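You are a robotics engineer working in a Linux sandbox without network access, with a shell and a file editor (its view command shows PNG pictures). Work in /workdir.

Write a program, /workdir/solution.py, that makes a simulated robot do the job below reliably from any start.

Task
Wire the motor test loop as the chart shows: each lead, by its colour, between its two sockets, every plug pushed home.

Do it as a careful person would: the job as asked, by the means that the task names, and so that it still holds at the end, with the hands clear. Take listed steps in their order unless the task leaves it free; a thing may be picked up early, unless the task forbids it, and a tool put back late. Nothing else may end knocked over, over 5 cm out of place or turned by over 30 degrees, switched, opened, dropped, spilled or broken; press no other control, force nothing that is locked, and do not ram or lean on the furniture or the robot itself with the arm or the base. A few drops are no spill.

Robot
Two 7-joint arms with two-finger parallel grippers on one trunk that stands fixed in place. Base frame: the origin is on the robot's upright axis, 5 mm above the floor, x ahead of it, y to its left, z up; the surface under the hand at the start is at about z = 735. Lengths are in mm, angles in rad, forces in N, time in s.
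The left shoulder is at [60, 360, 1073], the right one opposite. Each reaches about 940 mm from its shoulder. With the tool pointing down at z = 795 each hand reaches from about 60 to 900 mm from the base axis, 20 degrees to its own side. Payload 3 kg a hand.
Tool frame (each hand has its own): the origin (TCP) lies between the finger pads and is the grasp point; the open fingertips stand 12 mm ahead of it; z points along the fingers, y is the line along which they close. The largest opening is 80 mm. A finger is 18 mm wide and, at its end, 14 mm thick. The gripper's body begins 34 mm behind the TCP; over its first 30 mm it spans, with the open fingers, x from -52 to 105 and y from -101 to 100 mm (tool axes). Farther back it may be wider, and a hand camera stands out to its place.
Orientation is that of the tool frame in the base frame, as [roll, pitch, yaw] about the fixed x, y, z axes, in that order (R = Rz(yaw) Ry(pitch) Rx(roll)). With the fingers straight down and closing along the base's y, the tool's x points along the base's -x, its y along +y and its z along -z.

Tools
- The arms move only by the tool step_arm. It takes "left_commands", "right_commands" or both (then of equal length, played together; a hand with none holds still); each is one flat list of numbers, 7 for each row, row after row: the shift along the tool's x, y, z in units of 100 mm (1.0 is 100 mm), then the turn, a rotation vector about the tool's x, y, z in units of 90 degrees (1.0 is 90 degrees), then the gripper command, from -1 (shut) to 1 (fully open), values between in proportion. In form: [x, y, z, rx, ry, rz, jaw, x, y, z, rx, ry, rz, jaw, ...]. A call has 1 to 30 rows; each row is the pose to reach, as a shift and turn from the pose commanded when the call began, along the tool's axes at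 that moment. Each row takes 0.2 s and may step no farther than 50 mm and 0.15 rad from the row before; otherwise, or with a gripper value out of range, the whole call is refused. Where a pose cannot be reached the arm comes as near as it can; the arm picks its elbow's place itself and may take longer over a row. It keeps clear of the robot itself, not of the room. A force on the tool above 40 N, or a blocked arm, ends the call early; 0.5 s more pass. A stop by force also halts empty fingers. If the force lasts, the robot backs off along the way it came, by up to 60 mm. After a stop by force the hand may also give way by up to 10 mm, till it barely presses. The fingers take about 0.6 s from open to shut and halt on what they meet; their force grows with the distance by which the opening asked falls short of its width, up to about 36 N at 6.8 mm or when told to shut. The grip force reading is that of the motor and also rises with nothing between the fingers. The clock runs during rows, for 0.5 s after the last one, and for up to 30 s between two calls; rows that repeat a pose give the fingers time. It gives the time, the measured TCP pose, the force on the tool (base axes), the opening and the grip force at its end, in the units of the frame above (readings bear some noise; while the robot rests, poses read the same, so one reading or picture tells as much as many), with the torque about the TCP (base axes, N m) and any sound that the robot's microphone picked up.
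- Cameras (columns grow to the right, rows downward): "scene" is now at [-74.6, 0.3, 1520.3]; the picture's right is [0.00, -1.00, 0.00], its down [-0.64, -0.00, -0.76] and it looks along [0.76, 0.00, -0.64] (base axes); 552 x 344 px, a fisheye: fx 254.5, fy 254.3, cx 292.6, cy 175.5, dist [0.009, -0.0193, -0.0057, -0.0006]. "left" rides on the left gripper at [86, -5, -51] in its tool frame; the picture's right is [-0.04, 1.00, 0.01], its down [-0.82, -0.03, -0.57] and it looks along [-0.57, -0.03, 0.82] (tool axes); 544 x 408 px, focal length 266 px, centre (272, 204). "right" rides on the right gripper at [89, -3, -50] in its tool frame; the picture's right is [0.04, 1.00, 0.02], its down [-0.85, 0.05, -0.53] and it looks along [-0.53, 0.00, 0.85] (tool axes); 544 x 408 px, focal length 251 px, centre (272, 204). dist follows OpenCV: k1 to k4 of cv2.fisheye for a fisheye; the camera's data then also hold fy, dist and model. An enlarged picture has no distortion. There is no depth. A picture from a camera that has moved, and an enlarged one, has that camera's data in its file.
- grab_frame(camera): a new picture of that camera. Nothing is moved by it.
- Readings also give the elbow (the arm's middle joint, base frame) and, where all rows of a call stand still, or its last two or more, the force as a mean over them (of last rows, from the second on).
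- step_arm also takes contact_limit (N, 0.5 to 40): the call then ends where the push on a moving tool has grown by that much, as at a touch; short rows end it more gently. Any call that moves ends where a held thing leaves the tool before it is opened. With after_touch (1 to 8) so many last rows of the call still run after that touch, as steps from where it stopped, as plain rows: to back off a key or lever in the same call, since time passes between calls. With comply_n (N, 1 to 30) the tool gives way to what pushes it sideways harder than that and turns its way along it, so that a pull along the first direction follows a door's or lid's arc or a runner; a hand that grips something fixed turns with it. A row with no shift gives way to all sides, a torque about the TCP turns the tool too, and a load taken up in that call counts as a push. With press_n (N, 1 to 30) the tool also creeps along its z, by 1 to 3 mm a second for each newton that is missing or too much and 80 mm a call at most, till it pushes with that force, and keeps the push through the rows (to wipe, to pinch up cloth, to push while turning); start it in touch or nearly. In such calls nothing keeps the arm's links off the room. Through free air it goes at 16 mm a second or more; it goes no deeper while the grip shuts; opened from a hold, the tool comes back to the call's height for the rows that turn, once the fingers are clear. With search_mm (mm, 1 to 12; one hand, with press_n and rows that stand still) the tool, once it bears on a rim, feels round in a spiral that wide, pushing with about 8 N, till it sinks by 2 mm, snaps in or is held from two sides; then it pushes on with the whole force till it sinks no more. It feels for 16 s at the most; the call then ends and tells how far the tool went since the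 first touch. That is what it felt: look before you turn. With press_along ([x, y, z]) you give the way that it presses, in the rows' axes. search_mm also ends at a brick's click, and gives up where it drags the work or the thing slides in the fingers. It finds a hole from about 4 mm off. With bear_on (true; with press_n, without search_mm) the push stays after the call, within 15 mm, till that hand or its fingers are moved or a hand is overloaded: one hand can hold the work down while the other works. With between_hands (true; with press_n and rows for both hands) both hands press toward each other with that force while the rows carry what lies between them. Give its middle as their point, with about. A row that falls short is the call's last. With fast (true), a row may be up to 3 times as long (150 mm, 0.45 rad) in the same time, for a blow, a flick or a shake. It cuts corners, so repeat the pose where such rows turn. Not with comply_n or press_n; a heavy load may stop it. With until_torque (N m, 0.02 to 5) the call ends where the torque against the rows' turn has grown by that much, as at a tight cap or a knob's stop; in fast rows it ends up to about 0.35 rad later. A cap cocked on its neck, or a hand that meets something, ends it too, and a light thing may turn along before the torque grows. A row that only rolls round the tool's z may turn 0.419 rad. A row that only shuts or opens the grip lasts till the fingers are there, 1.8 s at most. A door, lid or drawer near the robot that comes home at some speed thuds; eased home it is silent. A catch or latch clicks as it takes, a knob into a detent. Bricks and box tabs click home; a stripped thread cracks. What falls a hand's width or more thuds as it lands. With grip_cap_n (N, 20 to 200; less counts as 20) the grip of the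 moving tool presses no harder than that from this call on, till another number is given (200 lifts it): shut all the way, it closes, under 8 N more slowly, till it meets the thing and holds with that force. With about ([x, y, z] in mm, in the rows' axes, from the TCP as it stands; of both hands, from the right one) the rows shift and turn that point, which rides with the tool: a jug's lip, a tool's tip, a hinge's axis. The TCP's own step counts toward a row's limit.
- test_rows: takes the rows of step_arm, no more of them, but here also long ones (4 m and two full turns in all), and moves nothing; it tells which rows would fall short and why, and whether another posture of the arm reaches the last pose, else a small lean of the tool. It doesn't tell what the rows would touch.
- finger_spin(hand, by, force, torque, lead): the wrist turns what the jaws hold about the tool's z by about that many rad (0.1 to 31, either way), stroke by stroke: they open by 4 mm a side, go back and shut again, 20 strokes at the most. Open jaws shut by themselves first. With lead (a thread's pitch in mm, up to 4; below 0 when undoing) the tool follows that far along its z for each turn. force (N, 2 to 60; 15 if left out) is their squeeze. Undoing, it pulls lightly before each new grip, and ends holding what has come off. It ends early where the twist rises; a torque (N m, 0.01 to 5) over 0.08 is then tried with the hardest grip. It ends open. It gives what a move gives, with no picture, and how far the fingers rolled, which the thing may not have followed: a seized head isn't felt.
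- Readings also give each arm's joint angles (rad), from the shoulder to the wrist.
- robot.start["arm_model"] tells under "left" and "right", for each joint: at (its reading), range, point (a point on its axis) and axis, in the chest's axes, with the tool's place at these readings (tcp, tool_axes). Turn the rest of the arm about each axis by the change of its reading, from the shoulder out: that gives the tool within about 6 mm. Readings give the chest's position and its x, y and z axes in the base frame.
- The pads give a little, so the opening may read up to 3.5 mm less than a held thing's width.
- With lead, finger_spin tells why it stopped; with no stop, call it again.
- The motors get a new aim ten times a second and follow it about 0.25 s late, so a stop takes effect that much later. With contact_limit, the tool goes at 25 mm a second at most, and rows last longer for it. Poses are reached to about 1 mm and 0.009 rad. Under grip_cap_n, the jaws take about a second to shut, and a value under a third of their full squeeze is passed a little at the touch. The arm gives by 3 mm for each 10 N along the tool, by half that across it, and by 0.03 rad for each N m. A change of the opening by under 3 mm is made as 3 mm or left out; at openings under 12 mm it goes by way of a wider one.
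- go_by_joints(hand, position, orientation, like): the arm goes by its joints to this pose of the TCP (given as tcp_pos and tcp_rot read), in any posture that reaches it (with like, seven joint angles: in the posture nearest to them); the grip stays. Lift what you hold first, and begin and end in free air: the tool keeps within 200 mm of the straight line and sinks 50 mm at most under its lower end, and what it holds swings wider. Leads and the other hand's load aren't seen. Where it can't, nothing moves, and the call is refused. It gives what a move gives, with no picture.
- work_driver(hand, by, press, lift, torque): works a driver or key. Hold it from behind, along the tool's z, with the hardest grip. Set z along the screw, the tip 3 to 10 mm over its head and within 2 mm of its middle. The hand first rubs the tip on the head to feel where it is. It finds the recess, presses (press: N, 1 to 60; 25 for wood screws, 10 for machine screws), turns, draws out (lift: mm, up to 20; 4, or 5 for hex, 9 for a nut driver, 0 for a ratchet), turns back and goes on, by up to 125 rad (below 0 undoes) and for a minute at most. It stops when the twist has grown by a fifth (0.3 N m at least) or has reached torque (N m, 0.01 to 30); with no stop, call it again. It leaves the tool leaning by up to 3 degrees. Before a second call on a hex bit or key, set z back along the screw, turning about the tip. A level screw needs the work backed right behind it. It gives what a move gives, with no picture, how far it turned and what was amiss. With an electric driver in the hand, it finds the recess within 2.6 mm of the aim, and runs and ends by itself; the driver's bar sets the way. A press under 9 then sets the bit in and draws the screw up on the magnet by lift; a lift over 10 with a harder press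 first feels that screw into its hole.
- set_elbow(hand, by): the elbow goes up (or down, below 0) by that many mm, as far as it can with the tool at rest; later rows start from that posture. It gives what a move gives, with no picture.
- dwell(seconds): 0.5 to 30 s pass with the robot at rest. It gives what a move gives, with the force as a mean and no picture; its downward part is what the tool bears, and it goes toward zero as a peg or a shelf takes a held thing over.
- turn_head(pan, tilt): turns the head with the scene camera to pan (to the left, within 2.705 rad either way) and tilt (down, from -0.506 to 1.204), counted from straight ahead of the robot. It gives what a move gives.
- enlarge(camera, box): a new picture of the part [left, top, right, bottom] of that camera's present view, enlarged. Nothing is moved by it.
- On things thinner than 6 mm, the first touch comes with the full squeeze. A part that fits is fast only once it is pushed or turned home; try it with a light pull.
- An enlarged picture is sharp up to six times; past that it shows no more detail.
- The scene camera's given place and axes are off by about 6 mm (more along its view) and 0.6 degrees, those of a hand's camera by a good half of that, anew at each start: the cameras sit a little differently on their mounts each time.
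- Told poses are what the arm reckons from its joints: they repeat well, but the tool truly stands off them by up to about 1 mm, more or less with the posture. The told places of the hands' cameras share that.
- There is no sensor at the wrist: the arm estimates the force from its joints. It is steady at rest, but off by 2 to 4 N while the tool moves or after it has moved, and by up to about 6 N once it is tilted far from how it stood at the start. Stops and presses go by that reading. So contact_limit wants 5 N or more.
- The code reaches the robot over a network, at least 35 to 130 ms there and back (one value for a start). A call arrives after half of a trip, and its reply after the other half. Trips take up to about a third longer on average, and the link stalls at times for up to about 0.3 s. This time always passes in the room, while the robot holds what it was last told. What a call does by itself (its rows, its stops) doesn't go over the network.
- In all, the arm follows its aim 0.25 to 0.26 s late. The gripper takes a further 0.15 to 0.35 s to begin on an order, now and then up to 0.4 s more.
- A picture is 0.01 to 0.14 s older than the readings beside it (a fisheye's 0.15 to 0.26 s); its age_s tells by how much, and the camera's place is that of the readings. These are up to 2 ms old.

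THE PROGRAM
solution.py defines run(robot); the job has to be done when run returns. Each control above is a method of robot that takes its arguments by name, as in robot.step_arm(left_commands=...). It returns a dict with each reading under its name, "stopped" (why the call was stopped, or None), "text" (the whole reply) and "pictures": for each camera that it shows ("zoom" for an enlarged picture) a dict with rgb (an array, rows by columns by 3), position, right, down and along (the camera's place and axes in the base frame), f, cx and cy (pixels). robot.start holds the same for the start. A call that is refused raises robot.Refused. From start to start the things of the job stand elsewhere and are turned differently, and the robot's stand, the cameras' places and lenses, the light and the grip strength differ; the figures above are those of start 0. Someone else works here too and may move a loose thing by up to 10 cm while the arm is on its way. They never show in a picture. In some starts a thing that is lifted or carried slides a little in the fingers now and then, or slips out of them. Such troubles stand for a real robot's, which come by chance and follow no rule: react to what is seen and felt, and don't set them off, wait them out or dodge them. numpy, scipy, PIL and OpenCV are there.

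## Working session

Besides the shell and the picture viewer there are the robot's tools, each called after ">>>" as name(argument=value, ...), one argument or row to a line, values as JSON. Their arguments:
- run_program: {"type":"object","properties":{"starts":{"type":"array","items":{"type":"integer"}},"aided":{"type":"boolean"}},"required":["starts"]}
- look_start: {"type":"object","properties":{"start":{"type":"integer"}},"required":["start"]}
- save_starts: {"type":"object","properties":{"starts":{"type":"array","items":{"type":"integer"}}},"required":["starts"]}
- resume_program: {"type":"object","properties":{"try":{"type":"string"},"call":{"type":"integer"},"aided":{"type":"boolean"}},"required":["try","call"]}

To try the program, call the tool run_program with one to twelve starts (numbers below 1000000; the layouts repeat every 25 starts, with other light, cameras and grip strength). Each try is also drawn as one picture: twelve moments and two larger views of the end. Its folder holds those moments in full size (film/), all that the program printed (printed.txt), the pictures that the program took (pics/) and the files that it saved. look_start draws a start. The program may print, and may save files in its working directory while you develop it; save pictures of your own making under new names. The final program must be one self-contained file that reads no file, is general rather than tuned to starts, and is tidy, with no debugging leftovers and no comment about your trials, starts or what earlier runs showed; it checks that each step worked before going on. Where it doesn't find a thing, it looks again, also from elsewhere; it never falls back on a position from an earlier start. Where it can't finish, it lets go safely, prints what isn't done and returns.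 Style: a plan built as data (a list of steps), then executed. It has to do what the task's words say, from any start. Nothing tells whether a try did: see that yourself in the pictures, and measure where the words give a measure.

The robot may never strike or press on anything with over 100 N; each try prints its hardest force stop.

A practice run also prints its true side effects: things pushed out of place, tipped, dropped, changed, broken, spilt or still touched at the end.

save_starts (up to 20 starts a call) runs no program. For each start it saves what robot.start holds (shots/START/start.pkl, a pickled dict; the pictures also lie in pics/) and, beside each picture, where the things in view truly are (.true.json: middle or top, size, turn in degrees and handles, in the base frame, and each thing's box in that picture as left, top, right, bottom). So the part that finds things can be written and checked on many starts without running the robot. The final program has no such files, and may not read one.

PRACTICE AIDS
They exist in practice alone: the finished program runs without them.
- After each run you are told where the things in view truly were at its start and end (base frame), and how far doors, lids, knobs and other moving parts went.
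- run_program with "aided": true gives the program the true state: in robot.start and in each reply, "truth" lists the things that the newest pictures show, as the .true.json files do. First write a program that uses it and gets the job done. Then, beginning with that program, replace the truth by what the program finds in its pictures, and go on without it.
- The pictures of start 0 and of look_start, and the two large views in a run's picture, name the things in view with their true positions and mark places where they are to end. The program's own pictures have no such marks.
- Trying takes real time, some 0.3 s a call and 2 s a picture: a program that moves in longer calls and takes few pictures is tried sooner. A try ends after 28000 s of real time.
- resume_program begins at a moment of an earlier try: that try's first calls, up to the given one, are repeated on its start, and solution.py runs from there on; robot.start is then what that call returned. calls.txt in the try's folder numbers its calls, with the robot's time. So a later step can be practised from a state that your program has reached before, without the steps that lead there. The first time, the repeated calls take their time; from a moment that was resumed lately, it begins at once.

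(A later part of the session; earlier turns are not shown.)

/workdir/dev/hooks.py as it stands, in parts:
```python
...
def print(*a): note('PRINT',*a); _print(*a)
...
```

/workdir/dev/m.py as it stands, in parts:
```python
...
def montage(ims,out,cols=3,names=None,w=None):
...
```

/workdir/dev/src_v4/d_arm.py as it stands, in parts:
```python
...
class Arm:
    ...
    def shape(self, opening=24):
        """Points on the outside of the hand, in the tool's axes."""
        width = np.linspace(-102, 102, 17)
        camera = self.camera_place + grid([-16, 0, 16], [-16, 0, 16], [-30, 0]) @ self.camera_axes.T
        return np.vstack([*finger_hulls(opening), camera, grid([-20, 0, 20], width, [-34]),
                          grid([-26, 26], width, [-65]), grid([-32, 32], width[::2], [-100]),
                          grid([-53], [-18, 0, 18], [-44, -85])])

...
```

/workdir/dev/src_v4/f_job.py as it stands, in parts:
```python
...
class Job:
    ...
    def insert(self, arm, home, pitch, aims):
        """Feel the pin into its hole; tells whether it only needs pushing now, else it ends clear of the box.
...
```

>>> run_program(
  starts=[100,101,102,103,104,105,106,107,108,109,110,111],
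  aided=false,
)

```text
start 100: the program ran to its end; ended at 938 s after 542 calls; force stops 0; side effects: none; picture: runs/050_start100/film.png
truly, at the start (base frame, mm): red test lead middle [628.0, -26.0, 738.0]; red plug middle [672.0, 196.0, 741.0], turned -31.0 degrees; red plug middle [633.0, -252.0, 741.0], turned 165.0 degrees; yellow test lead middle [595.0, 81.0, 739.0]; yellow plug middle [668.0, 297.0, 741.0], turned -3.0 degrees; yellow plug middle [531.0, -109.0, 741.0], turned 136.0 degrees; green test lead middle [740.0, 32.0, 739.0]; green plug middle [799.0, 247.0, 741.0], turned 150.0 degrees; green plug middle [739.0, -190.0, 741.0], turned 137.0 degrees; blue test lead middle [584.0, 27.0, 738.0]; blue plug middle [559.0, 270.0, 741.0], turned 7.0 degrees; blue plug middle [608.0, -215.0, 741.0], turned 13.0 degrees; black test lead middle [706.0, 5.0, 738.0]; black plug middle [766.0, 237.0, 741.0], turned -15.0 degrees; black plug middle [727.0, -225.0, 741.0], turned -140.0 degrees
truly, at the end (base frame, mm): red test lead middle [677.0, 171.0, 757.0]; red plug middle [785.0, 67.0, 768.0], turned -96.0 degrees; yellow test lead middle [674.0, -21.0, 749.0]; yellow plug middle [758.0, -192.0, 768.0], turned -97.0 degrees; green test lead middle [640.0, -208.0, 748.0]; green plug middle [763.0, -145.0, 768.0], turned -95.0 degrees; green plug middle [746.0, -321.0, 768.0], turned -96.0 degrees; blue test lead middle [642.0, -150.0, 749.0]; blue plug middle [771.0, -62.0, 768.0], turned -94.0 degrees; blue plug middle [750.0, -275.0, 768.0], turned -97.0 degrees; black test lead middle [687.0, 133.0, 756.0]; black plug middle [776.0, -16.0, 768.0], turned 91.0 degrees; orange fuse link middle [704.0, 452.0,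 749.0], turned -154.0 degrees; brown spares box lid flap middle [629.0, -617.0, 737.0], turned to 0.0 degrees (shut 90.0, open 0.0); black dimmer knob middle [746.0, 499.0, 744.0], turned -74.0 degrees; brown spares box left lid wing middle [521.0, -695.0, 737.0], turned to 0.0 degrees (shut 90.0, open 0.0)
truly, parts that move: brown spares box lid flap turns from 90 (shut) to 0 (open) degrees: 0 at the start, 0 to 0 on the way, 0 at the end; brown spares box left lid wing turns from 90 (shut) to 0 (open) degrees: 0 at the start, 0 to 0 on the way, 0 at the end; brown spares box lid turns from 90 (shut) to 0 (open) degrees: 0 at the start, 0 to 0 on the way, 0 at the end; brown spares box right lid wing turns from 90 (shut) to 0 (open) degrees: 0 at the start, 0 to 0 on the way, 0 at the end
red lead: the fingers do not hold it (they are 0.0 mm apart); trying again
All leads are connected.

start 101: the program ran to its end; ended at 785 s after 450 calls; force stops 0; side effects: none; picture: runs/050_start101/film.png
truly, at the start (base frame, mm): red test lead middle [726.0, 75.0, 738.0]; red plug middle [765.0, 310.0, 738.0], turned 2.0 degrees; red plug middle [652.0, -154.0, 738.0], turned 167.0 degrees; yellow test lead middle [606.0, -26.0, 735.0]; yellow plug middle [620.0, 200.0, 738.0], turned 150.0 degrees; yellow plug middle [523.0, -223.0, 738.0], turned -47.0 degrees; green test lead middle [715.0, -42.0, 737.0]; green plug middle [723.0, 201.0, 738.0], turned 0.0 degrees; green plug middle [692.0, -285.0, 738.0], turned 178.0 degrees; blue test lead middle [649.0, 32.0, 736.0]; blue plug middle [680.0, 272.0, 738.0], turned 166.0 degrees; blue plug middle [620.0, -207.0, 738.0], turned -12.0 degrees; black test lead middle [728.0, -118.0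, 735.0]; black plug middle [756.0, 125.0, 738.0], turned 166.0 degrees; black plug middle [711.0, -360.0, 738.0], turned 2.0 degrees
truly, at the end (base frame, mm): red test lead middle [674.0, 95.0, 745.0]; red plug middle [804.0, 167.0, 765.0], turned 84.0 degrees; yellow test lead middle [678.0, -64.0, 749.0]; yellow plug middle [796.0, 82.0, 765.0], turned -45.0 degrees; yellow plug middle [766.0, -221.0, 765.0], turned -103.0 degrees; green test lead middle [649.0, -223.0, 752.0]; green plug middle [753.0, -351.0, 765.0], turned 81.0 degrees; green plug middle [770.0, -177.0, 765.0], turned -99.0 degrees; blue test lead middle [652.0, -177.0, 745.0]; blue plug middle [757.0, -306.0, 765.0], turned 83.0 degrees; blue plug middle [778.0, -92.0, 765.0], turned 85.0 degrees; black test lead middle [684.0, 83.0, 744.0]; black plug middle [783.0, -47.0, 765.0], turned -96.0 degrees; orange fuse link middle [715.0, 346.0, 746.0], turned -86.0 degrees; black dimmer knob middle [730.0, 408.0, 741.0], turned -72.0 degrees; brown spares box lid flap middle [635.0, -648.0, 734.0], turned to 0.0 degrees (shut 90.0, open 0.0)
truly, parts that move: brown spares box lid flap turns from 90 (shut) to 0 (open) degrees: 0 at the start, 0 to 0 on the way, 0 at the end
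All leads are connected.

start 102: the program ran to its end; ended at 924 s after 544 calls; force stops 4, the hardest at 66 N; side effects: none; picture: runs/050_start102/film.png
truly, at the start (base frame, mm): red test lead middle [698.0, -26.0, 737.0]; red plug middle [705.0, 203.0, 739.0], turned -20.0 degrees; red plug middle [591.0, -221.0, 738.0], turned 133.0 degrees; yellow test lead middle [542.0, -65.0, 735.0]; yellow plug middle [528.0, 155.0, 739.0], turned 14.0 degrees; yellow plug middle [482.0, -286.0, 739.0], turned -56.0 degrees; green test lead middle [668.0, -122.0, 737.0]; green plug middle [756.0, 102.0, 738.0], turned -21.0 degrees; green plug middle [556.0, -322.0, 739.0], turned 149.0 degrees; blue test lead middle [562.0, -111.0, 735.0]; blue plug middle [625.0, 120.0, 739.0], turned 131.0 degrees; blue plug middle [523.0, -343.0, 739.0], turned 116.0 degrees; black test lead middle [635.0, -117.0, 736.0]; black plug middle [663.0, 97.0, 739.0], turned -175.0 degrees; black plug middle [619.0, -331.0, 738.0], turned -43.0 degrees
truly, at the end (base frame, mm): red test lead middle [682.0, 94.0, 747.0]; red plug middle [776.0, -27.0, 767.0], turned -100.0 degrees; red plug middle [805.0, 99.0, 767.0], turned -100.0 degrees; yellow test lead middle [651.0, -107.0, 749.0]; yellow plug middle [787.0, 19.0, 767.0], turned -103.0 degrees; yellow plug middle [719.0, -281.0, 767.0], turned -102.0 degrees; green test lead middle [602.0, -279.0, 748.0]; green plug middle [691.0, -408.0, 767.0], turned -103.0 degrees; green plug middle [730.0, -234.0, 767.0], turned -103.0 degrees; blue test lead middle [611.0, -223.0, 745.0]; blue plug middle [701.0, -361.0, 767.0], turned 74.0 degrees; blue plug middle [748.0, -154.0, 767.0], turned -105.0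 degrees; black test lead middle [685.0, 57.0, 747.0]; black plug middle [816.0, 146.0, 767.0], turned -102.0 degrees; black plug middle [758.0, -107.0, 767.0], turned -103.0 degrees; orange fuse link middle [744.0, 367.0, 745.0], turned -134.0 degrees
truly, parts that move: brown spares box lid flap turns from 90 (shut) to 0 (open) degrees: 0 at the start, 0 to 0 on the way, 0 at the end; brown spares box left lid wing turns from 90 (shut) to 0 (open) degrees: 0 at the start, 0 to 0 on the way, 0 at the end; brown spares box lid turns from 90 (shut) to 0 (open) degrees: 0 at the start, 0 to 0 on the way, 0 at the end; brown spares box right lid wing turns from 90 (shut) to 0 (open) degrees: 0 at the start, 0 to 0 on the way, 0 at the end
black lead: the plug does not sit well in the fingers; trying again
green lead: seen from close by, it cannot be taken there; trying again
All leads are connected.

start 103: the program ran to its end; ended at 847 s after 499 calls; force stops 0; side effects: none; picture: runs/050_start103/film.png
truly, at the start (base frame, mm): red test lead middle [690.0, 88.0, 740.0]; red plug middle [776.0, 287.0, 742.0], turned 113.0 degrees; red plug middle [633.0, -145.0, 742.0], turned 167.0 degrees; yellow test lead middle [571.0, 88.0, 739.0]; yellow plug middle [591.0, 315.0, 742.0], turned -38.0 degrees; yellow plug middle [536.0, -127.0, 742.0], turned 134.0 degrees; green test lead middle [714.0, -60.0, 739.0]; green plug middle [796.0, 160.0, 743.0], turned -7.0 degrees; green plug middle [711.0, -281.0, 743.0], turned -138.0 degrees; blue test lead middle [615.0, 25.0, 739.0]; blue plug middle [689.0, 244.0, 742.0], turned 145.0 degrees; blue plug middle [584.0, -209.0, 742.0], turned -27.0 degrees; black test lead middle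 [667.0, -105.0, 739.0]; black plug middle [698.0, 137.0, 742.0], turned 141.0 degrees; black plug middle [639.0, -347.0, 742.0], turned -3.0 degrees
truly, at the end (base frame, mm): red test lead middle [669.0, 141.0, 753.0]; red plug middle [783.0, 62.0, 770.0], turned -96.0 degrees; red plug middle [796.0, 191.0, 770.0], turned -95.0 degrees; yellow test lead middle [669.0, -32.0, 751.0]; yellow plug middle [788.0, 109.0, 770.0], turned -94.0 degrees; yellow plug middle [756.0, -196.0, 770.0], turned 86.0 degrees; green test lead middle [634.0, -216.0, 749.0]; green plug middle [743.0, -326.0, 770.0], turned -94.0 degrees; green plug middle [761.0, -150.0, 770.0], turned -96.0 degrees; blue test lead middle [642.0, -155.0, 753.0]; blue plug middle [748.0, -279.0, 770.0], turned -97.0 degrees; blue plug middle [770.0, -67.0, 770.0], turned -93.0 degrees; black test lead middle [677.0, 123.0, 755.0]; black dimmer knob middle [704.0, 454.0, 745.0], turned -59.0 degrees; brown spares box lid flap middle [627.0, -621.0, 739.0], turned to 0.0 degrees (shut 90.0, open 0.0); orange fuse link middle [765.0, 440.0, 750.0], turned -63.0 degrees
truly, parts that move: brown spares box lid flap turns from 90 (shut) to 0 (open) degrees: 0 at the start, 0 to 0 on the way, 0 at the end; brown spares box left lid wing turns from 90 (shut) to 0 (open) degrees: 0 at the start, 0 to 0 on the way, 0 at the end; brown spares box lid turns from 90 (shut) to 0 (open) degrees: 0 at the start, 0 to 0 on the way, 0 at the end
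All leads are connected.

start 104: the program ran to its end; ended at 905 s after 528 calls; force stops 0; side effects: none; picture: runs/050_start104/film.png
truly, at the start (base frame, mm): red test lead middle [623.0, 292.0, 743.0]; red plug middle [580.0, 531.0, 746.0], turned 93.0 degrees; red plug middle [667.0, 54.0, 746.0], turned -174.0 degrees; yellow test lead middle [569.0, 49.0, 744.0]; yellow plug middle [495.0, 256.0, 746.0], turned -35.0 degrees; yellow plug middle [644.0, -162.0, 746.0], turned 158.0 degrees; green test lead middle [686.0, 151.0, 743.0]; green plug middle [644.0, 374.0, 746.0], turned -26.0 degrees; green plug middle [674.0, -66.0, 746.0], turned 169.0 degrees; blue test lead middle [585.0, 157.0, 743.0]; blue plug middle [557.0, 397.0, 746.0], turned 176.0 degrees; blue plug middle [644.0, -77.0, 746.0], turned 14.0 degrees; black test lead middle [754.0, 151.0, 743.0]; black plug middle [715.0, 388.0, 746.0], turned 179.0 degrees; black plug middle [781.0, -87.0, 746.0], turned -168.0 degrees; orange fuse link middle [598.0, 596.0, 755.0], turned -95.0 degrees
truly, at the end (base frame, mm): red test lead middle [607.0, 308.0, 755.0]; red plug middle [707.0, 417.0, 773.0], turned 105.0 degrees; yellow test lead middle [661.0, 155.0, 755.0]; yellow plug middle [726.0, 334.0, 773.0], turned -76.0 degrees; yellow plug middle [794.0, 37.0, 773.0], turned -79.0 degrees; green test lead middle [684.0, -8.0, 751.0]; green plug middle [784.0, 80.0, 773.0], turned -76.0 degrees; green plug middle [823.0, -90.0, 773.0], turned -77.0 degrees; blue test lead middle [674.0, 38.0, 756.0]; blue plug middle [813.0, -47.0, 773.0], turned -77.0 degrees; black test lead middle [617.0, 303.0, 754.0]; orange fuse link middle [598.0, 596.0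, 755.0], turned -95.0 degrees; brown spares box left lid wing middle [728.0, -517.0, 743.0], turned to 0.0 degrees (shut 90.0, open 0.0); white switch module middle [674.0, 637.0, 759.0], turned -98.0 degrees; black dimmer knob middle [616.0, 666.0, 750.0], turned -40.0 degrees; brown spares box left back ear middle [740.0, -616.0, 743.0], turned to 0.0 degrees (shut 90.0, open 0.0)
truly, parts that move: brown spares box lid flap turns from 90 (shut) to 0 (open) degrees: 0 at the start, 0 to 0 on the way, 0 at the end; brown spares box left lid wing turns from 90 (shut) to 0 (open) degrees: 0 at the start, 0 to 0 on the way, 0 at the end; brown spares box left back ear turns from 90 (shut) to 0 (open) degrees: 0 at the start, 0 to 0 on the way, 0 at the end; brown spares box lid turns from 90 (shut) to 0 (open) degrees: 0 at the start, 0 to 0 on the way, 0 at the end; brown spares box right lid wing turns from 90 (shut) to 0 (open) degrees: 0 at the start, 0 to 0 on the way, 0 at the end
All leads are connected.

start 105: the program ran to its end; ended at 810 s after 470 calls; force stops 0; side effects: none; picture: runs/050_start105/film.png
truly, at the start (base frame, mm): red test lead middle [721.0, 111.0, 753.0]; red plug middle [744.0, 322.0, 755.0], turned -64.0 degrees; red plug middle [690.0, -105.0, 755.0], turned 168.0 degrees; yellow test lead middle [574.0, -82.0, 754.0]; yellow plug middle [604.0, 147.0, 755.0], turned 169.0 degrees; yellow plug middle [605.0, -314.0, 755.0], turned 0.0 degrees; green test lead middle [738.0, -131.0, 752.0]; green plug middle [776.0, 100.0, 755.0], turned -178.0 degrees; green plug middle [718.0, -369.0, 755.0], turned 173.0 degrees; blue test lead middle [575.0, -150.0, 753.0]; blue plug middle [562.0, 75.0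, 755.0], turned -19.0 degrees; blue plug middle [618.0, -368.0, 755.0], turned 135.0 degrees; black test lead middle [623.0, -21.0, 753.0]; black plug middle [730.0, 194.0, 755.0], turned 155.0 degrees; black plug middle [518.0, -235.0, 755.0], turned -81.0 degrees; orange fuse link middle [732.0, 396.0, 761.0], turned -57.0 degrees
truly, at the end (base frame, mm): red test lead middle [683.0, 91.0, 760.0]; red plug middle [787.0, 20.0, 781.0], turned -97.0 degrees; red plug middle [806.0, 149.0, 781.0], turned -102.0 degrees; yellow test lead middle [669.0, -72.0, 762.0]; yellow plug middle [794.0, 65.0, 781.0], turned 81.0 degrees; yellow plug middle [749.0, -237.0, 781.0], turned 175.0 degrees; green test lead middle [621.0, -267.0, 760.0]; green plug middle [756.0, -193.0, 781.0], turned -97.0 degrees; green plug middle [731.0, -365.0, 781.0], turned -100.0 degrees; blue test lead middle [636.0, -215.0, 765.0]; blue plug middle [768.0, -108.0, 781.0], turned -98.0 degrees; blue plug middle [737.0, -321.0, 781.0], turned 84.0 degrees; black test lead middle [681.0, 75.0, 766.0]; black plug middle [813.0, 193.0, 781.0], turned 81.0 degrees; black plug middle [775.0, -64.0, 781.0], turned 82.0 degrees; black dimmer knob middle [711.0, 453.0, 757.0], turned -108.0 degrees
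truly, parts that move: brown spares box lid flap turns from 90 (shut) to 0 (open) degrees: 0 at the start, 0 to 0 on the way, 0 at the end; brown spares box left lid wing turns from 90 (shut) to 0 (open) degrees: 0 at the start, 0 to 0 on the way, 0 at the end
All leads are connected.

start 106: the program ran to its end; ended at 901 s after 522 calls; force stops 0; side effects: none; picture: runs/050_start106/film.png
truly, at the start (base frame, mm): red test lead middle [679.0, 44.0, 745.0]; red plug middle [654.0, 281.0, 748.0], turned 1.0 degrees; red plug middle [640.0, -183.0, 748.0], turned 147.0 degrees; yellow test lead middle [558.0, 55.0, 746.0]; yellow plug middle [616.0, 267.0, 749.0], turned -122.0 degrees; yellow plug middle [518.0, -178.0, 748.0], turned 7.0 degrees; green test lead middle [750.0, 101.0, 746.0]; green plug middle [729.0, 325.0, 748.0], turned -29.0 degrees; green plug middle [704.0, -125.0, 748.0], turned 160.0 degrees; blue test lead middle [602.0, -23.0, 745.0]; blue plug middle [579.0, 209.0, 748.0], turned -138.0 degrees; blue plug middle [604.0, -260.0, 748.0], turned 16.0 degrees; black test lead middle [730.0, -1.0, 745.0]; black plug middle [679.0, 233.0, 748.0], turned 168.0 degrees; black plug middle [749.0, -238.0, 748.0], turned 1.0 degrees; orange fuse link middle [675.0, 496.0, 755.0], turned -54.0 degrees
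truly, at the end (base frame, mm): red test lead middle [676.0, 240.0, 756.0]; red plug middle [780.0, 262.0, 774.0], turned 88.0 degrees; yellow test lead middle [682.0, 15.0, 759.0]; yellow plug middle [779.0, 177.0, 775.0], turned -89.0 degrees; yellow plug middle [776.0, -128.0, 774.0], turned 91.0 degrees; green test lead middle [652.0, -167.0, 755.0]; green plug middle [777.0, -83.0, 774.0], turned -89.0 degrees; green plug middle [775.0, -258.0, 774.0], turned -91.0 degrees; blue test lead middle [659.0, -108.0, 754.0]; blue plug middle [777.0, 2.0, 774.0], turned -87.0 degrees; blue plug middle [776.0, -213.0, 774.0], turned 91.0 degrees; black test lead middle [668.0, 173.0, 752.0]; black plug middle [778.0, 47.0, 774.0], turned 22.0 degrees; orange fuse link middle [675.0, 496.0, 755.0], turned -54.0 degrees; black dimmer knob middle [661.0, 543.0, 750.0], turned -131.0 degrees; brown spares box lid flap middle [685.0, -564.0, 744.0], turned to 0.0 degrees (shut 90.0, open 0.0)
truly, parts that move: brown spares box lid flap turns from 90 (shut) to 0 (open) degrees: 0 at the start, 0 to 0 on the way, 0 at the end; brown spares box left lid wing turns from 90 (shut) to 0 (open) degrees: 0 at the start, 0 to 0 on the way, 0 at the end; brown spares box lid turns from 90 (shut) to 0 (open) degrees: 0 at the start, 0 to 0 on the way, 0 at the end
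red lead: the fingers do not hold it (they are 0.0 mm apart); trying again
All leads are connected.

start 107: the program ran to its end; ended at 838 s after 472 calls; force stops 0; side effects: none; picture: runs/050_start107/film.png
truly, at the start (base frame, mm): red test lead middle [694.0, 27.0, 736.0]; red plug middle [780.0, 256.0, 739.0], turned -2.0 degrees; red plug middle [608.0, -201.0, 739.0], turned 157.0 degrees; yellow test lead middle [565.0, -92.0, 736.0]; yellow plug middle [537.0, 140.0, 739.0], turned -4.0 degrees; yellow plug middle [487.0, -303.0, 739.0], turned 142.0 degrees; green test lead middle [736.0, -93.0, 736.0]; green plug middle [805.0, 116.0, 739.0], turned -17.0 degrees; green plug middle [712.0, -318.0, 739.0], turned 148.0 degrees; blue test lead middle [604.0, -92.0, 736.0]; blue plug middle [649.0, 148.0, 739.0], turned -10.0 degrees; blue plug middle [555.0, -332.0, 739.0], turned 168.0 degrees; black test lead middle [652.0, -155.0, 737.0]; black plug middle [662.0, 55.0, 739.0], turned -70.0 degrees; black plug middle [619.0, -378.0, 739.0], turned -34.0 degrees; orange fuse link middle [725.0, 282.0, 746.0], turned -94.0 degrees
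truly, at the end (base frame, mm): red test lead middle [664.0, 51.0, 745.0]; red plug middle [776.0, -28.0, 767.0], turned -99.0 degrees; red plug middle [799.0, 100.0, 767.0], turned -103.0 degrees; yellow test lead middle [654.0, -118.0, 749.0]; yellow plug middle [784.0, 19.0, 767.0], turned -100.0 degrees; yellow plug middle [729.0, -284.0, 767.0], turned -101.0 degrees; green test lead middle [603.0, -296.0, 747.0]; green plug middle [738.0, -237.0, 767.0], turned 80.0 degrees; green plug middle [706.0, -412.0, 767.0], turned 80.0 degrees; blue test lead middle [617.0, -236.0, 747.0]; blue plug middle [753.0, -156.0, 767.0], turned 79.0 degrees; blue plug middle [715.0, -365.0, 767.0], turned 81.0 degrees; black test lead middle [673.0, 40.0, 747.0]; black plug middle [808.0, 147.0, 767.0], turned -98.0 degrees; black plug middle [761.0, -109.0, 767.0], turned -101.0 degrees; black dimmer knob middle [730.0, 382.0, 742.0], turned -111.0 degrees
truly, parts that move: brown spares box lid flap turns from 90 (shut) to 0 (open) degrees: 0 at the start, 0 to 0 on the way, 0 at the end
All leads are connected.

start 108: the program ran to its end; ended at 1536 s after 925 calls; force stops 0; side effects: none; picture: runs/050_start108/film.png
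truly, at the start (base frame, mm): red test lead middle [665.0, 18.0, 737.0]; red plug middle [655.0, 255.0, 739.0], turned -172.0 degrees; red plug middle [660.0, -224.0, 739.0], turned -1.0 degrees; yellow test lead middle [558.0, 53.0, 736.0]; yellow plug middle [542.0, 281.0, 739.0], turned -40.0 degrees; yellow plug middle [579.0, -183.0, 739.0], turned 167.0 degrees; green test lead middle [755.0, 106.0, 736.0]; green plug middle [789.0, 328.0, 739.0], turned -20.0 degrees; green plug middle [770.0, -124.0, 739.0], turned 178.0 degrees; blue test lead middle [639.0, -12.0, 736.0]; blue plug middle [597.0, 212.0, 739.0], turned -142.0 degrees; blue plug middle [607.0, -250.0, 739.0], turned -13.0 degrees; black test lead middle [693.0, -68.0, 736.0]; black plug middle [692.0, 174.0, 739.0], turned -180.0 degrees; black plug middle [687.0, -307.0, 739.0], turned -179.0 degrees; orange fuse link middle [760.0, 415.0, 747.0], turned -129.0 degrees
truly, at the end (base frame, mm): red test lead middle [665.0, 156.0, 747.0]; red plug middle [788.0, 225.0, 766.0], turned 87.0 degrees; red plug middle [786.0, 95.0, 766.0], turned 90.0 degrees; yellow test lead middle [681.0, -18.0, 748.0]; yellow plug middle [787.0, 140.0, 766.0], turned -89.0 degrees; yellow plug middle [782.0, -165.0, 766.0], turned -95.0 degrees; green test lead middle [661.0, -187.0, 746.0]; green plug middle [781.0, -120.0, 766.0], turned -91.0 degrees; green plug middle [780.0, -295.0, 766.0], turned 90.0 degrees; blue test lead middle [665.0, -131.0, 746.0]; blue plug middle [780.0, -250.0, 766.0], turned -80.0 degrees; blue plug middle [784.0, -35.0, 766.0], turned 98.0 degrees; black test lead middle [677.0, 148.0, 745.0]; black plug middle [789.0, 270.0, 766.0], turned 87.0 degrees; black plug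 middle [785.0, 10.0, 766.0], turned 90.0 degrees; black dimmer knob middle [672.0, 508.0, 743.0], turned -59.0 degrees
truly, parts that move: brown spares box lid flap turns from 90 (shut) to 0 (open) degrees: 0 at the start, 0 to 0 on the way, 0 at the end; brown spares box left lid wing turns from 90 (shut) to 0 (open) degrees: 0 at the start, 0 to 0 on the way, 0 at the end; brown spares box lid turns from 90 (shut) to 0 (open) degrees: 0 at the start, 0 to 0 on the way, 0 at the end; brown spares box right lid wing turns from 90 (shut) to 0 (open) degrees: 0 at the start, 0 to 0 on the way, 0 at the end
green lead: the plug does not sit well in the fingers; trying again
green lead: the plug does not sit well in the fingers; trying again
All leads are connected.

start 109: the program ran to its end; ended at 880 s after 515 calls; force stops 0; side effects: none; picture: runs/050_start109/film.png
truly, at the start (base frame, mm): red test lead middle [695.0, 247.0, 739.0]; red plug middle [652.0, 483.0, 741.0], turned -173.0 degrees; red plug middle [818.0, 67.0, 742.0], turned 70.0 degrees; yellow test lead middle [507.0, 155.0, 738.0]; yellow plug middle [522.0, 387.0, 741.0], turned -14.0 degrees; yellow plug middle [595.0, -59.0, 741.0], turned -145.0 degrees; green test lead middle [671.0, 225.0, 739.0]; green plug middle [604.0, 436.0, 741.0], turned 13.0 degrees; green plug middle [743.0, 29.0, 741.0], turned 165.0 degrees; blue test lead middle [665.0, 34.0, 738.0]; blue plug middle [564.0, 242.0, 741.0], turned 32.0 degrees; blue plug middle [691.0, -199.0, 741.0], turned 117.0 degrees; black test lead middle [702.0, 131.0, 740.0]; black plug middle [694.0, 370.0, 741.0], turned 178.0 degrees; black plug middle [740.0, -101.0, 741.0], turned -14.0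 degrees; orange fuse link middle [571.0, 569.0, 748.0], turned -73.0 degrees
truly, at the end (base frame, mm): red test lead middle [616.0, 258.0, 747.0]; red plug middle [740.0, 235.0, 768.0], turned -80.0 degrees; red plug middle [720.0, 364.0, 768.0], turned -83.0 degrees; yellow test lead middle [655.0, 114.0, 751.0]; yellow plug middle [733.0, 280.0, 768.0], turned 99.0 degrees; yellow plug middle [781.0, -22.0, 768.0], turned 101.0 degrees; green test lead middle [669.0, -54.0, 747.0]; green plug middle [774.0, 23.0, 768.0], turned -80.0 degrees; green plug middle [802.0, -150.0, 768.0], turned 101.0 degrees; blue test lead middle [661.0, -21.0, 748.0]; blue plug middle [761.0, 107.0, 768.0], turned -80.0 degrees; blue plug middle [795.0, -106.0, 768.0], turned -83.0 degrees; black test lead middle [625.0, 256.0, 749.0]; black plug middle [713.0, 408.0, 768.0], turned 99.0 degrees; orange fuse link middle [571.0, 569.0, 748.0], turned -73.0 degrees; black dimmer knob middle [567.0, 618.0, 744.0], turned -114.0 degrees
truly, parts that move: brown spares box lid flap turns from 90 (shut) to 0 (open) degrees: 0 at the start, 0 to 0 on the way, 0 at the end; brown spares box left lid wing turns from 90 (shut) to 0 (open) degrees: 0 at the start, 0 to 0 on the way, 0 at the end
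All leads are connected.

start 110: the program ran to its end; ended at 821 s after 450 calls; force stops 0; side effects: none; picture: runs/050_start110/film.png
truly, at the start (base frame, mm): red test lead middle [680.0, 159.0, 746.0]; red plug middle [567.0, 356.0, 749.0], turned -156.0 degrees; red plug middle [636.0, -51.0, 749.0], turned 139.0 degrees; yellow test lead middle [572.0, -31.0, 747.0]; yellow plug middle [596.0, 209.0, 749.0], turned 153.0 degrees; yellow plug middle [523.0, -260.0, 749.0], turned -35.0 degrees; green test lead middle [722.0, 150.0, 747.0]; green plug middle [640.0, 353.0, 749.0], turned -137.0 degrees; green plug middle [753.0, -59.0, 749.0], turned 30.0 degrees; blue test lead middle [549.0, -29.0, 746.0]; blue plug middle [536.0, 204.0, 749.0], turned -2.0 degrees; blue plug middle [596.0, -259.0, 749.0], turned -166.0 degrees; black test lead middle [755.0, -24.0, 746.0]; black plug middle [765.0, 219.0, 749.0], turned 177.0 degrees; black plug middle [724.0, -261.0, 749.0], turned -21.0 degrees; orange fuse link middle [662.0, 464.0, 757.0], turned -64.0 degrees
truly, at the end (base frame, mm): red test lead middle [644.0, 179.0, 756.0]; red plug middle [765.0, 265.0, 777.0], turned 84.0 degrees; red plug middle [768.0, 135.0, 777.0], turned 97.0 degrees; yellow test lead middle [667.0, 22.0, 757.0]; yellow plug middle [767.0, 182.0, 777.0], turned -87.0 degrees; yellow plug middle [774.0, -125.0, 777.0], turned 92.0 degrees; green test lead middle [663.0, -196.0, 762.0]; green plug middle [773.0, -78.0, 777.0], turned 90.0 degrees; green plug middle [777.0, -255.0, 777.0], turned 92.0 degrees; blue test lead middle [654.0, -89.0, 760.0]; blue plug middle [771.0, 5.0, 777.0], turned -88.0 degrees; blue plug middle [776.0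, -208.0, 777.0], turned -89.0 degrees; black test lead middle [657.0, 177.0, 756.0]; black plug middle [764.0, 312.0, 777.0], turned -88.0 degrees; orange fuse link middle [662.0, 464.0, 757.0], turned -64.0 degrees; black dimmer knob middle [675.0, 518.0, 752.0], turned -107.0 degrees
truly, parts that move: brown spares box lid flap turns from 90 (shut) to 0 (open) degrees: 0 at the start, 0 to 0 on the way, 0 at the end
All leads are connected.

start 111: the program ran to its end; ended at 907 s after 517 calls; force stops 0; side effects: none; picture: runs/050_start111/film.png
truly, at the start (base frame, mm): red test lead middle [685.0, -2.0, 751.0]; red plug middle [692.0, 223.0, 754.0], turned -143.0 degrees; red plug middle [646.0, -229.0, 754.0], turned 158.0 degrees; yellow test lead middle [527.0, -90.0, 751.0]; yellow plug middle [530.0, 141.0, 754.0], turned 12.0 degrees; yellow plug middle [558.0, -321.0, 754.0], turned -177.0 degrees; green test lead middle [750.0, -34.0, 751.0]; green plug middle [781.0, 198.0, 754.0], turned 28.0 degrees; green plug middle [705.0, -269.0, 757.0], turned 111.0 degrees; blue test lead middle [561.0, -51.0, 751.0]; blue plug middle [641.0, 162.0, 754.0], turned -35.0 degrees; blue plug middle [624.0, -258.0, 754.0], turned -137.0 degrees; black test lead middle [708.0, -124.0, 751.0]; black plug middle [748.0, 111.0, 754.0], turned 168.0 degrees; black plug middle [710.0, -337.0, 754.0], turned -24.0 degrees
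truly, at the end (base frame, mm): red test lead middle [675.0, 122.0, 764.0]; yellow test lead middle [673.0, -60.0, 763.0]; yellow plug middle [794.0, 86.0, 782.0], turned -96.0 degrees; yellow plug middle [760.0, -219.0, 782.0], turned -98.0 degrees; green test lead middle [648.0, -223.0, 763.0]; green plug middle [745.0, -348.0, 782.0], turned 84.0 degrees; green plug middle [765.0, -173.0, 782.0], turned 84.0 degrees; blue test lead middle [646.0, -174.0, 764.0]; blue plug middle [751.0, -302.0, 782.0], turned 84.0 degrees; blue plug middle [775.0, -90.0, 782.0], turned 83.0 degrees; black test lead middle [696.0, 82.0, 765.0]; black plug middle [780.0, -43.0, 782.0], turned 83.0 degrees; black dimmer knob middle [722.0, 487.0, 757.0], turned -55.0 degrees; brown spares box lid flap middle [626.0, -643.0, 750.0], turned to 0.0 degrees (shut 90.0, open 0.0); cream outlet module middle [767.0, 542.0, 766.0], turned -108.0 degrees; orange fuse link middle [793.0, 439.0, 761.0], turned -92.0 degrees
truly, parts that move: brown spares box lid flap turns from 90 (shut) to 0 (open) degrees: 0 at the start, 0 to 0 on the way, 0 at the end; brown spares box left lid wing turns from 90 (shut) to 0 (open) degrees: 0 at the start, 0 to 0 on the way, 0 at the end; brown spares box lid turns from 90 (shut) to 0 (open) degrees: 0 at the start, 0 to 0 on the way, 0 at the end; brown spares box right lid wing turns from 90 (shut) to 0 (open) degrees: 0 at the start, 0 to 0 on the way, 0 at the end
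green lead: the fingers do not hold it (they are 0.0 mm apart); trying again
All leads are connected.
```

```bash
cd /workdir && ls runs/050_start102 runs/050_start102/film && ls runs/050_start102/pics | head -8 && head -5 runs/050_start102/calls.txt | cut -c1-250 && grep -n -i -E "force|block|stop" runs/050_start102/calls.txt | cut -c1-260 | head -20
```

```text
runs/050_start102:
calls.txt
film
film.png
pics
printed.txt
solution.py

runs/050_start102/film:
00_0s.png
01_33s.png
02_57s.png
03_93s.png
04_134s.png
05_195s.png
06_252s.png
07_381s.png
08_473s.png
09_677s.png
10_794s.png
11_924s.png
000_left.json
000_left.png
000_right.json
000_right.png
000_scene.json
000_scene.png
011_scene.json
011_scene.png
1 1.3 s step_arm
2 4.4 s step_arm
3 5.8 s go_by_joints
4 6.6 s step_arm
5 10.0 s step_arm
```

```bash
cd /workdir && cat > dev/chk.py <<'E'
import numpy as np,sys
U=np.array([283,236,153,107,23,-23,-107,-153,-237,-283.])
W=dict(r=[1,3],y=[2,7],g=[6,9],b=[5,8],k=[0,4])
for line in sys.stdin:
    name,*items=line.split()
    if not items: continue
    C=[i[0] for i in items];P=np.array([[float(v) for v in i[1:].split(',')] for i in items])
    m=P[:,:2].mean(0);d=np.linalg.svd(P[:,:2]-m)[2][0];d*=np.sign(d[1]);u=(P[:,:2]-m)@d;n=(P[:,:2]-m)@[d[1],-d[0]]
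    o=min(np.arange(-200,200,.5),key=lambda o:sum(np.abs(U[W[c]]-x-o).min() for c,x in zip(C,u)))
    S=[W[c][np.abs(U[W[c]]-x-o).argmin()] for c,x in zip(C,u)]
    print(name,'n',len(S),'off line %.1f'%np.abs(n).max(),'off socket %.1f'%np.abs(U[S]-u-o).max(),'unlisted',sorted(set(range(10))-set(S)),'mid',(m-o*d).round(1))
E
python3 dev/chk.py <<'E'
100 r785,67 y758,-192 g763,-145 g746,-321 b771,-62 b750,-275 k776,-16
101 r804,167 y796,82 y766,-221 g753,-351 g770,-177 b757,-306 b778,-92 k783,-47
102 r776,-27 r805,99 y787,19 y719,-281 g691,-408 g730,-234 b701,-361 b748,-154 k816,146 k758,-107
103 r783,62 r796,191 y788,109 y756,-196 g743,-326 g761,-150 b748,-279 b770,-67
104 r707,417 y726,334 y794,37 g784,80 g823,-90 b813,-47
105 r787,20 r806,149 y794,65 y749,-237 g756,-193 g731,-365 b768,-108 b737,-321 k813,193 k775,-64
106 r780,262 y779,177 y776,-128 g777,-83 g775,-258 b777,2 b776,-213 k778,47
107 r776,-28 r799,100 y784,19 y729,-284 g738,-237 g706,-412 b753,-156 b715,-365 k808,147 k761,-109
108 r788,225 r786,95 y787,140 y782,-165 g781,-120 g780,-295 b780,-250 b784,-35 k789,270 k785,10
109 r740,235 r720,364 y733,280 y781,-22 g774,23 g802,-150 b761,107 b795,-106 k713,408
110 r765,265 r768,135 y767,182 y774,-125 g773,-78 g777,-255 b771,5 b776,-208 k764,312
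111 y794,86 y760,-219 g745,-348 g765,-173 b751,-302 b775,-90 k780,-43
E
```

```text
100 n 7 off line 0.6 off socket 0.8 unlisted [0, 1, 2] mid [773.7 -39.3]
101 n 8 off line 0.5 off socket 1.5 unlisted [0, 3] mid [780.7 -69.4]
102 n 10 off line 0.5 off socket 1.6 unlisted [] mid [ 753.2 -130.3]
103 n 8 off line 0.4 off socket 0.8 unlisted [0, 4] mid [772.1 -43.7]
104 n 6 off line 0.1 off socket 1.7 unlisted [0, 3, 4, 5] mid [759.9 185.7]
105 n 10 off line 0.4 off socket 1.6 unlisted [] mid [771.6 -86.1]
106 n 8 off line 0.5 off socket 1.3 unlisted [0, 3] mid [777.7  24.7]
107 n 10 off line 0.4 off socket 1.6 unlisted [] mid [ 757. -132.]
108 n 10 off line 1.4 off socket 1.5 unlisted [] mid [784.2 -12.5]
109 n 9 off line 0.4 off socket 1.9 unlisted [4] mid [757.3 129. ]
110 n 9 off line 0.1 off socket 1.0 unlisted [4] mid [770.5  28.9]
111 n 7 off line 0.5 off socket 0.8 unlisted [0, 1, 3] mid [777.2 -66.6]
```

```bash
cd /workdir && cat dev/m.py && python3 - <<'E'
import sys,os,cv2;sys.path.insert(0,'dev')
from m import montage
ims=[];names=[]
for s in (100,101,103,104,106,109,110,111):
    d='runs/050_start%d/pics/'%s
    fs=sorted([f for f in os.listdir(d) if f.endswith('.png')],key=lambda f:int(f.split('_')[0]))[-10:]
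    for f in fs:
        im=cv2.imread(d+f);h,w=im.shape[:2]; ims.append(im[h//8:h*7//8,w//4:w*3//4]);names.append('%d %s'%(s,f[:3]))
montage(ims,'dev/v.png',10,names,170)
E
ls runs/050_start102/pics | grep png | tr '\n' ' ' | sed 's/_zoom.png//g'
```

```text
import sys,cv2,numpy as np,os
def montage(ims,out,cols=3,names=None,w=None):
    if w: ims=[cv2.resize(i,(w,int(i.shape[0]*w/i.shape[1])),interpolation=cv2.INTER_AREA) for i in ims]
    H=max(i.shape[0] for i in ims);W=max(i.shape[1] for i in ims)
    rows=(len(ims)+cols-1)//cols
    m=np.zeros((rows*H,min(cols,len(ims))*W,3),np.uint8)
    for k,i in enumerate(ims):
        if i.ndim==2: i=np.dstack([i]*3)
        i=np.ascontiguousarray(i)
        if names: cv2.putText(i,str(names[k]),(4,14),0,.45,(255,0,255),1)
        m[k//cols*H:k//cols*H+i.shape[0],k%cols*W:k%cols*W+i.shape[1]]=i
    cv2.imwrite(out,m)
if __name__=='__main__':
    a=sys.argv[1:];cols=3;w=None
    if a[0].isdigit(): cols=int(a.pop(0))
    if a[0].isdigit(): w=int(a.pop(0))
    montage([cv2.imread(f) for f in a],'/workdir/dev/v.png',cols,[os.path.basename(f) for f in a],w)
000_left.png 000_right.png 000_scene.png 011_scene.png 012 013 015 016 019 020 021 023 024 027 028 030 031 038 039 042 043 044 046 047 050 051 053 054 057 062 063 064 087 088 089 092 102 109 110 123 127 128 129 133 142 145 146 159 163 164 165 169 187_left.png 201 202 203 206 209 218 224 225 236_left.png 241 242 243 246 254 261 262 274 278 279 280 284 292 295 296 307 311 312 313 317 320 322_right.png 326 327 328 331 339 345 346 357 361 362 363 366 374 377 378 390 394 395 396 399 416_right.png 420 421 422 425 434 440 441 452 456 457 458 461 470 473 474 485 489 490 491 494 503 510 511 522 526 527 528 531 540 543 544 554 559 561 574 576 581 583 585 587 589 591 
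```

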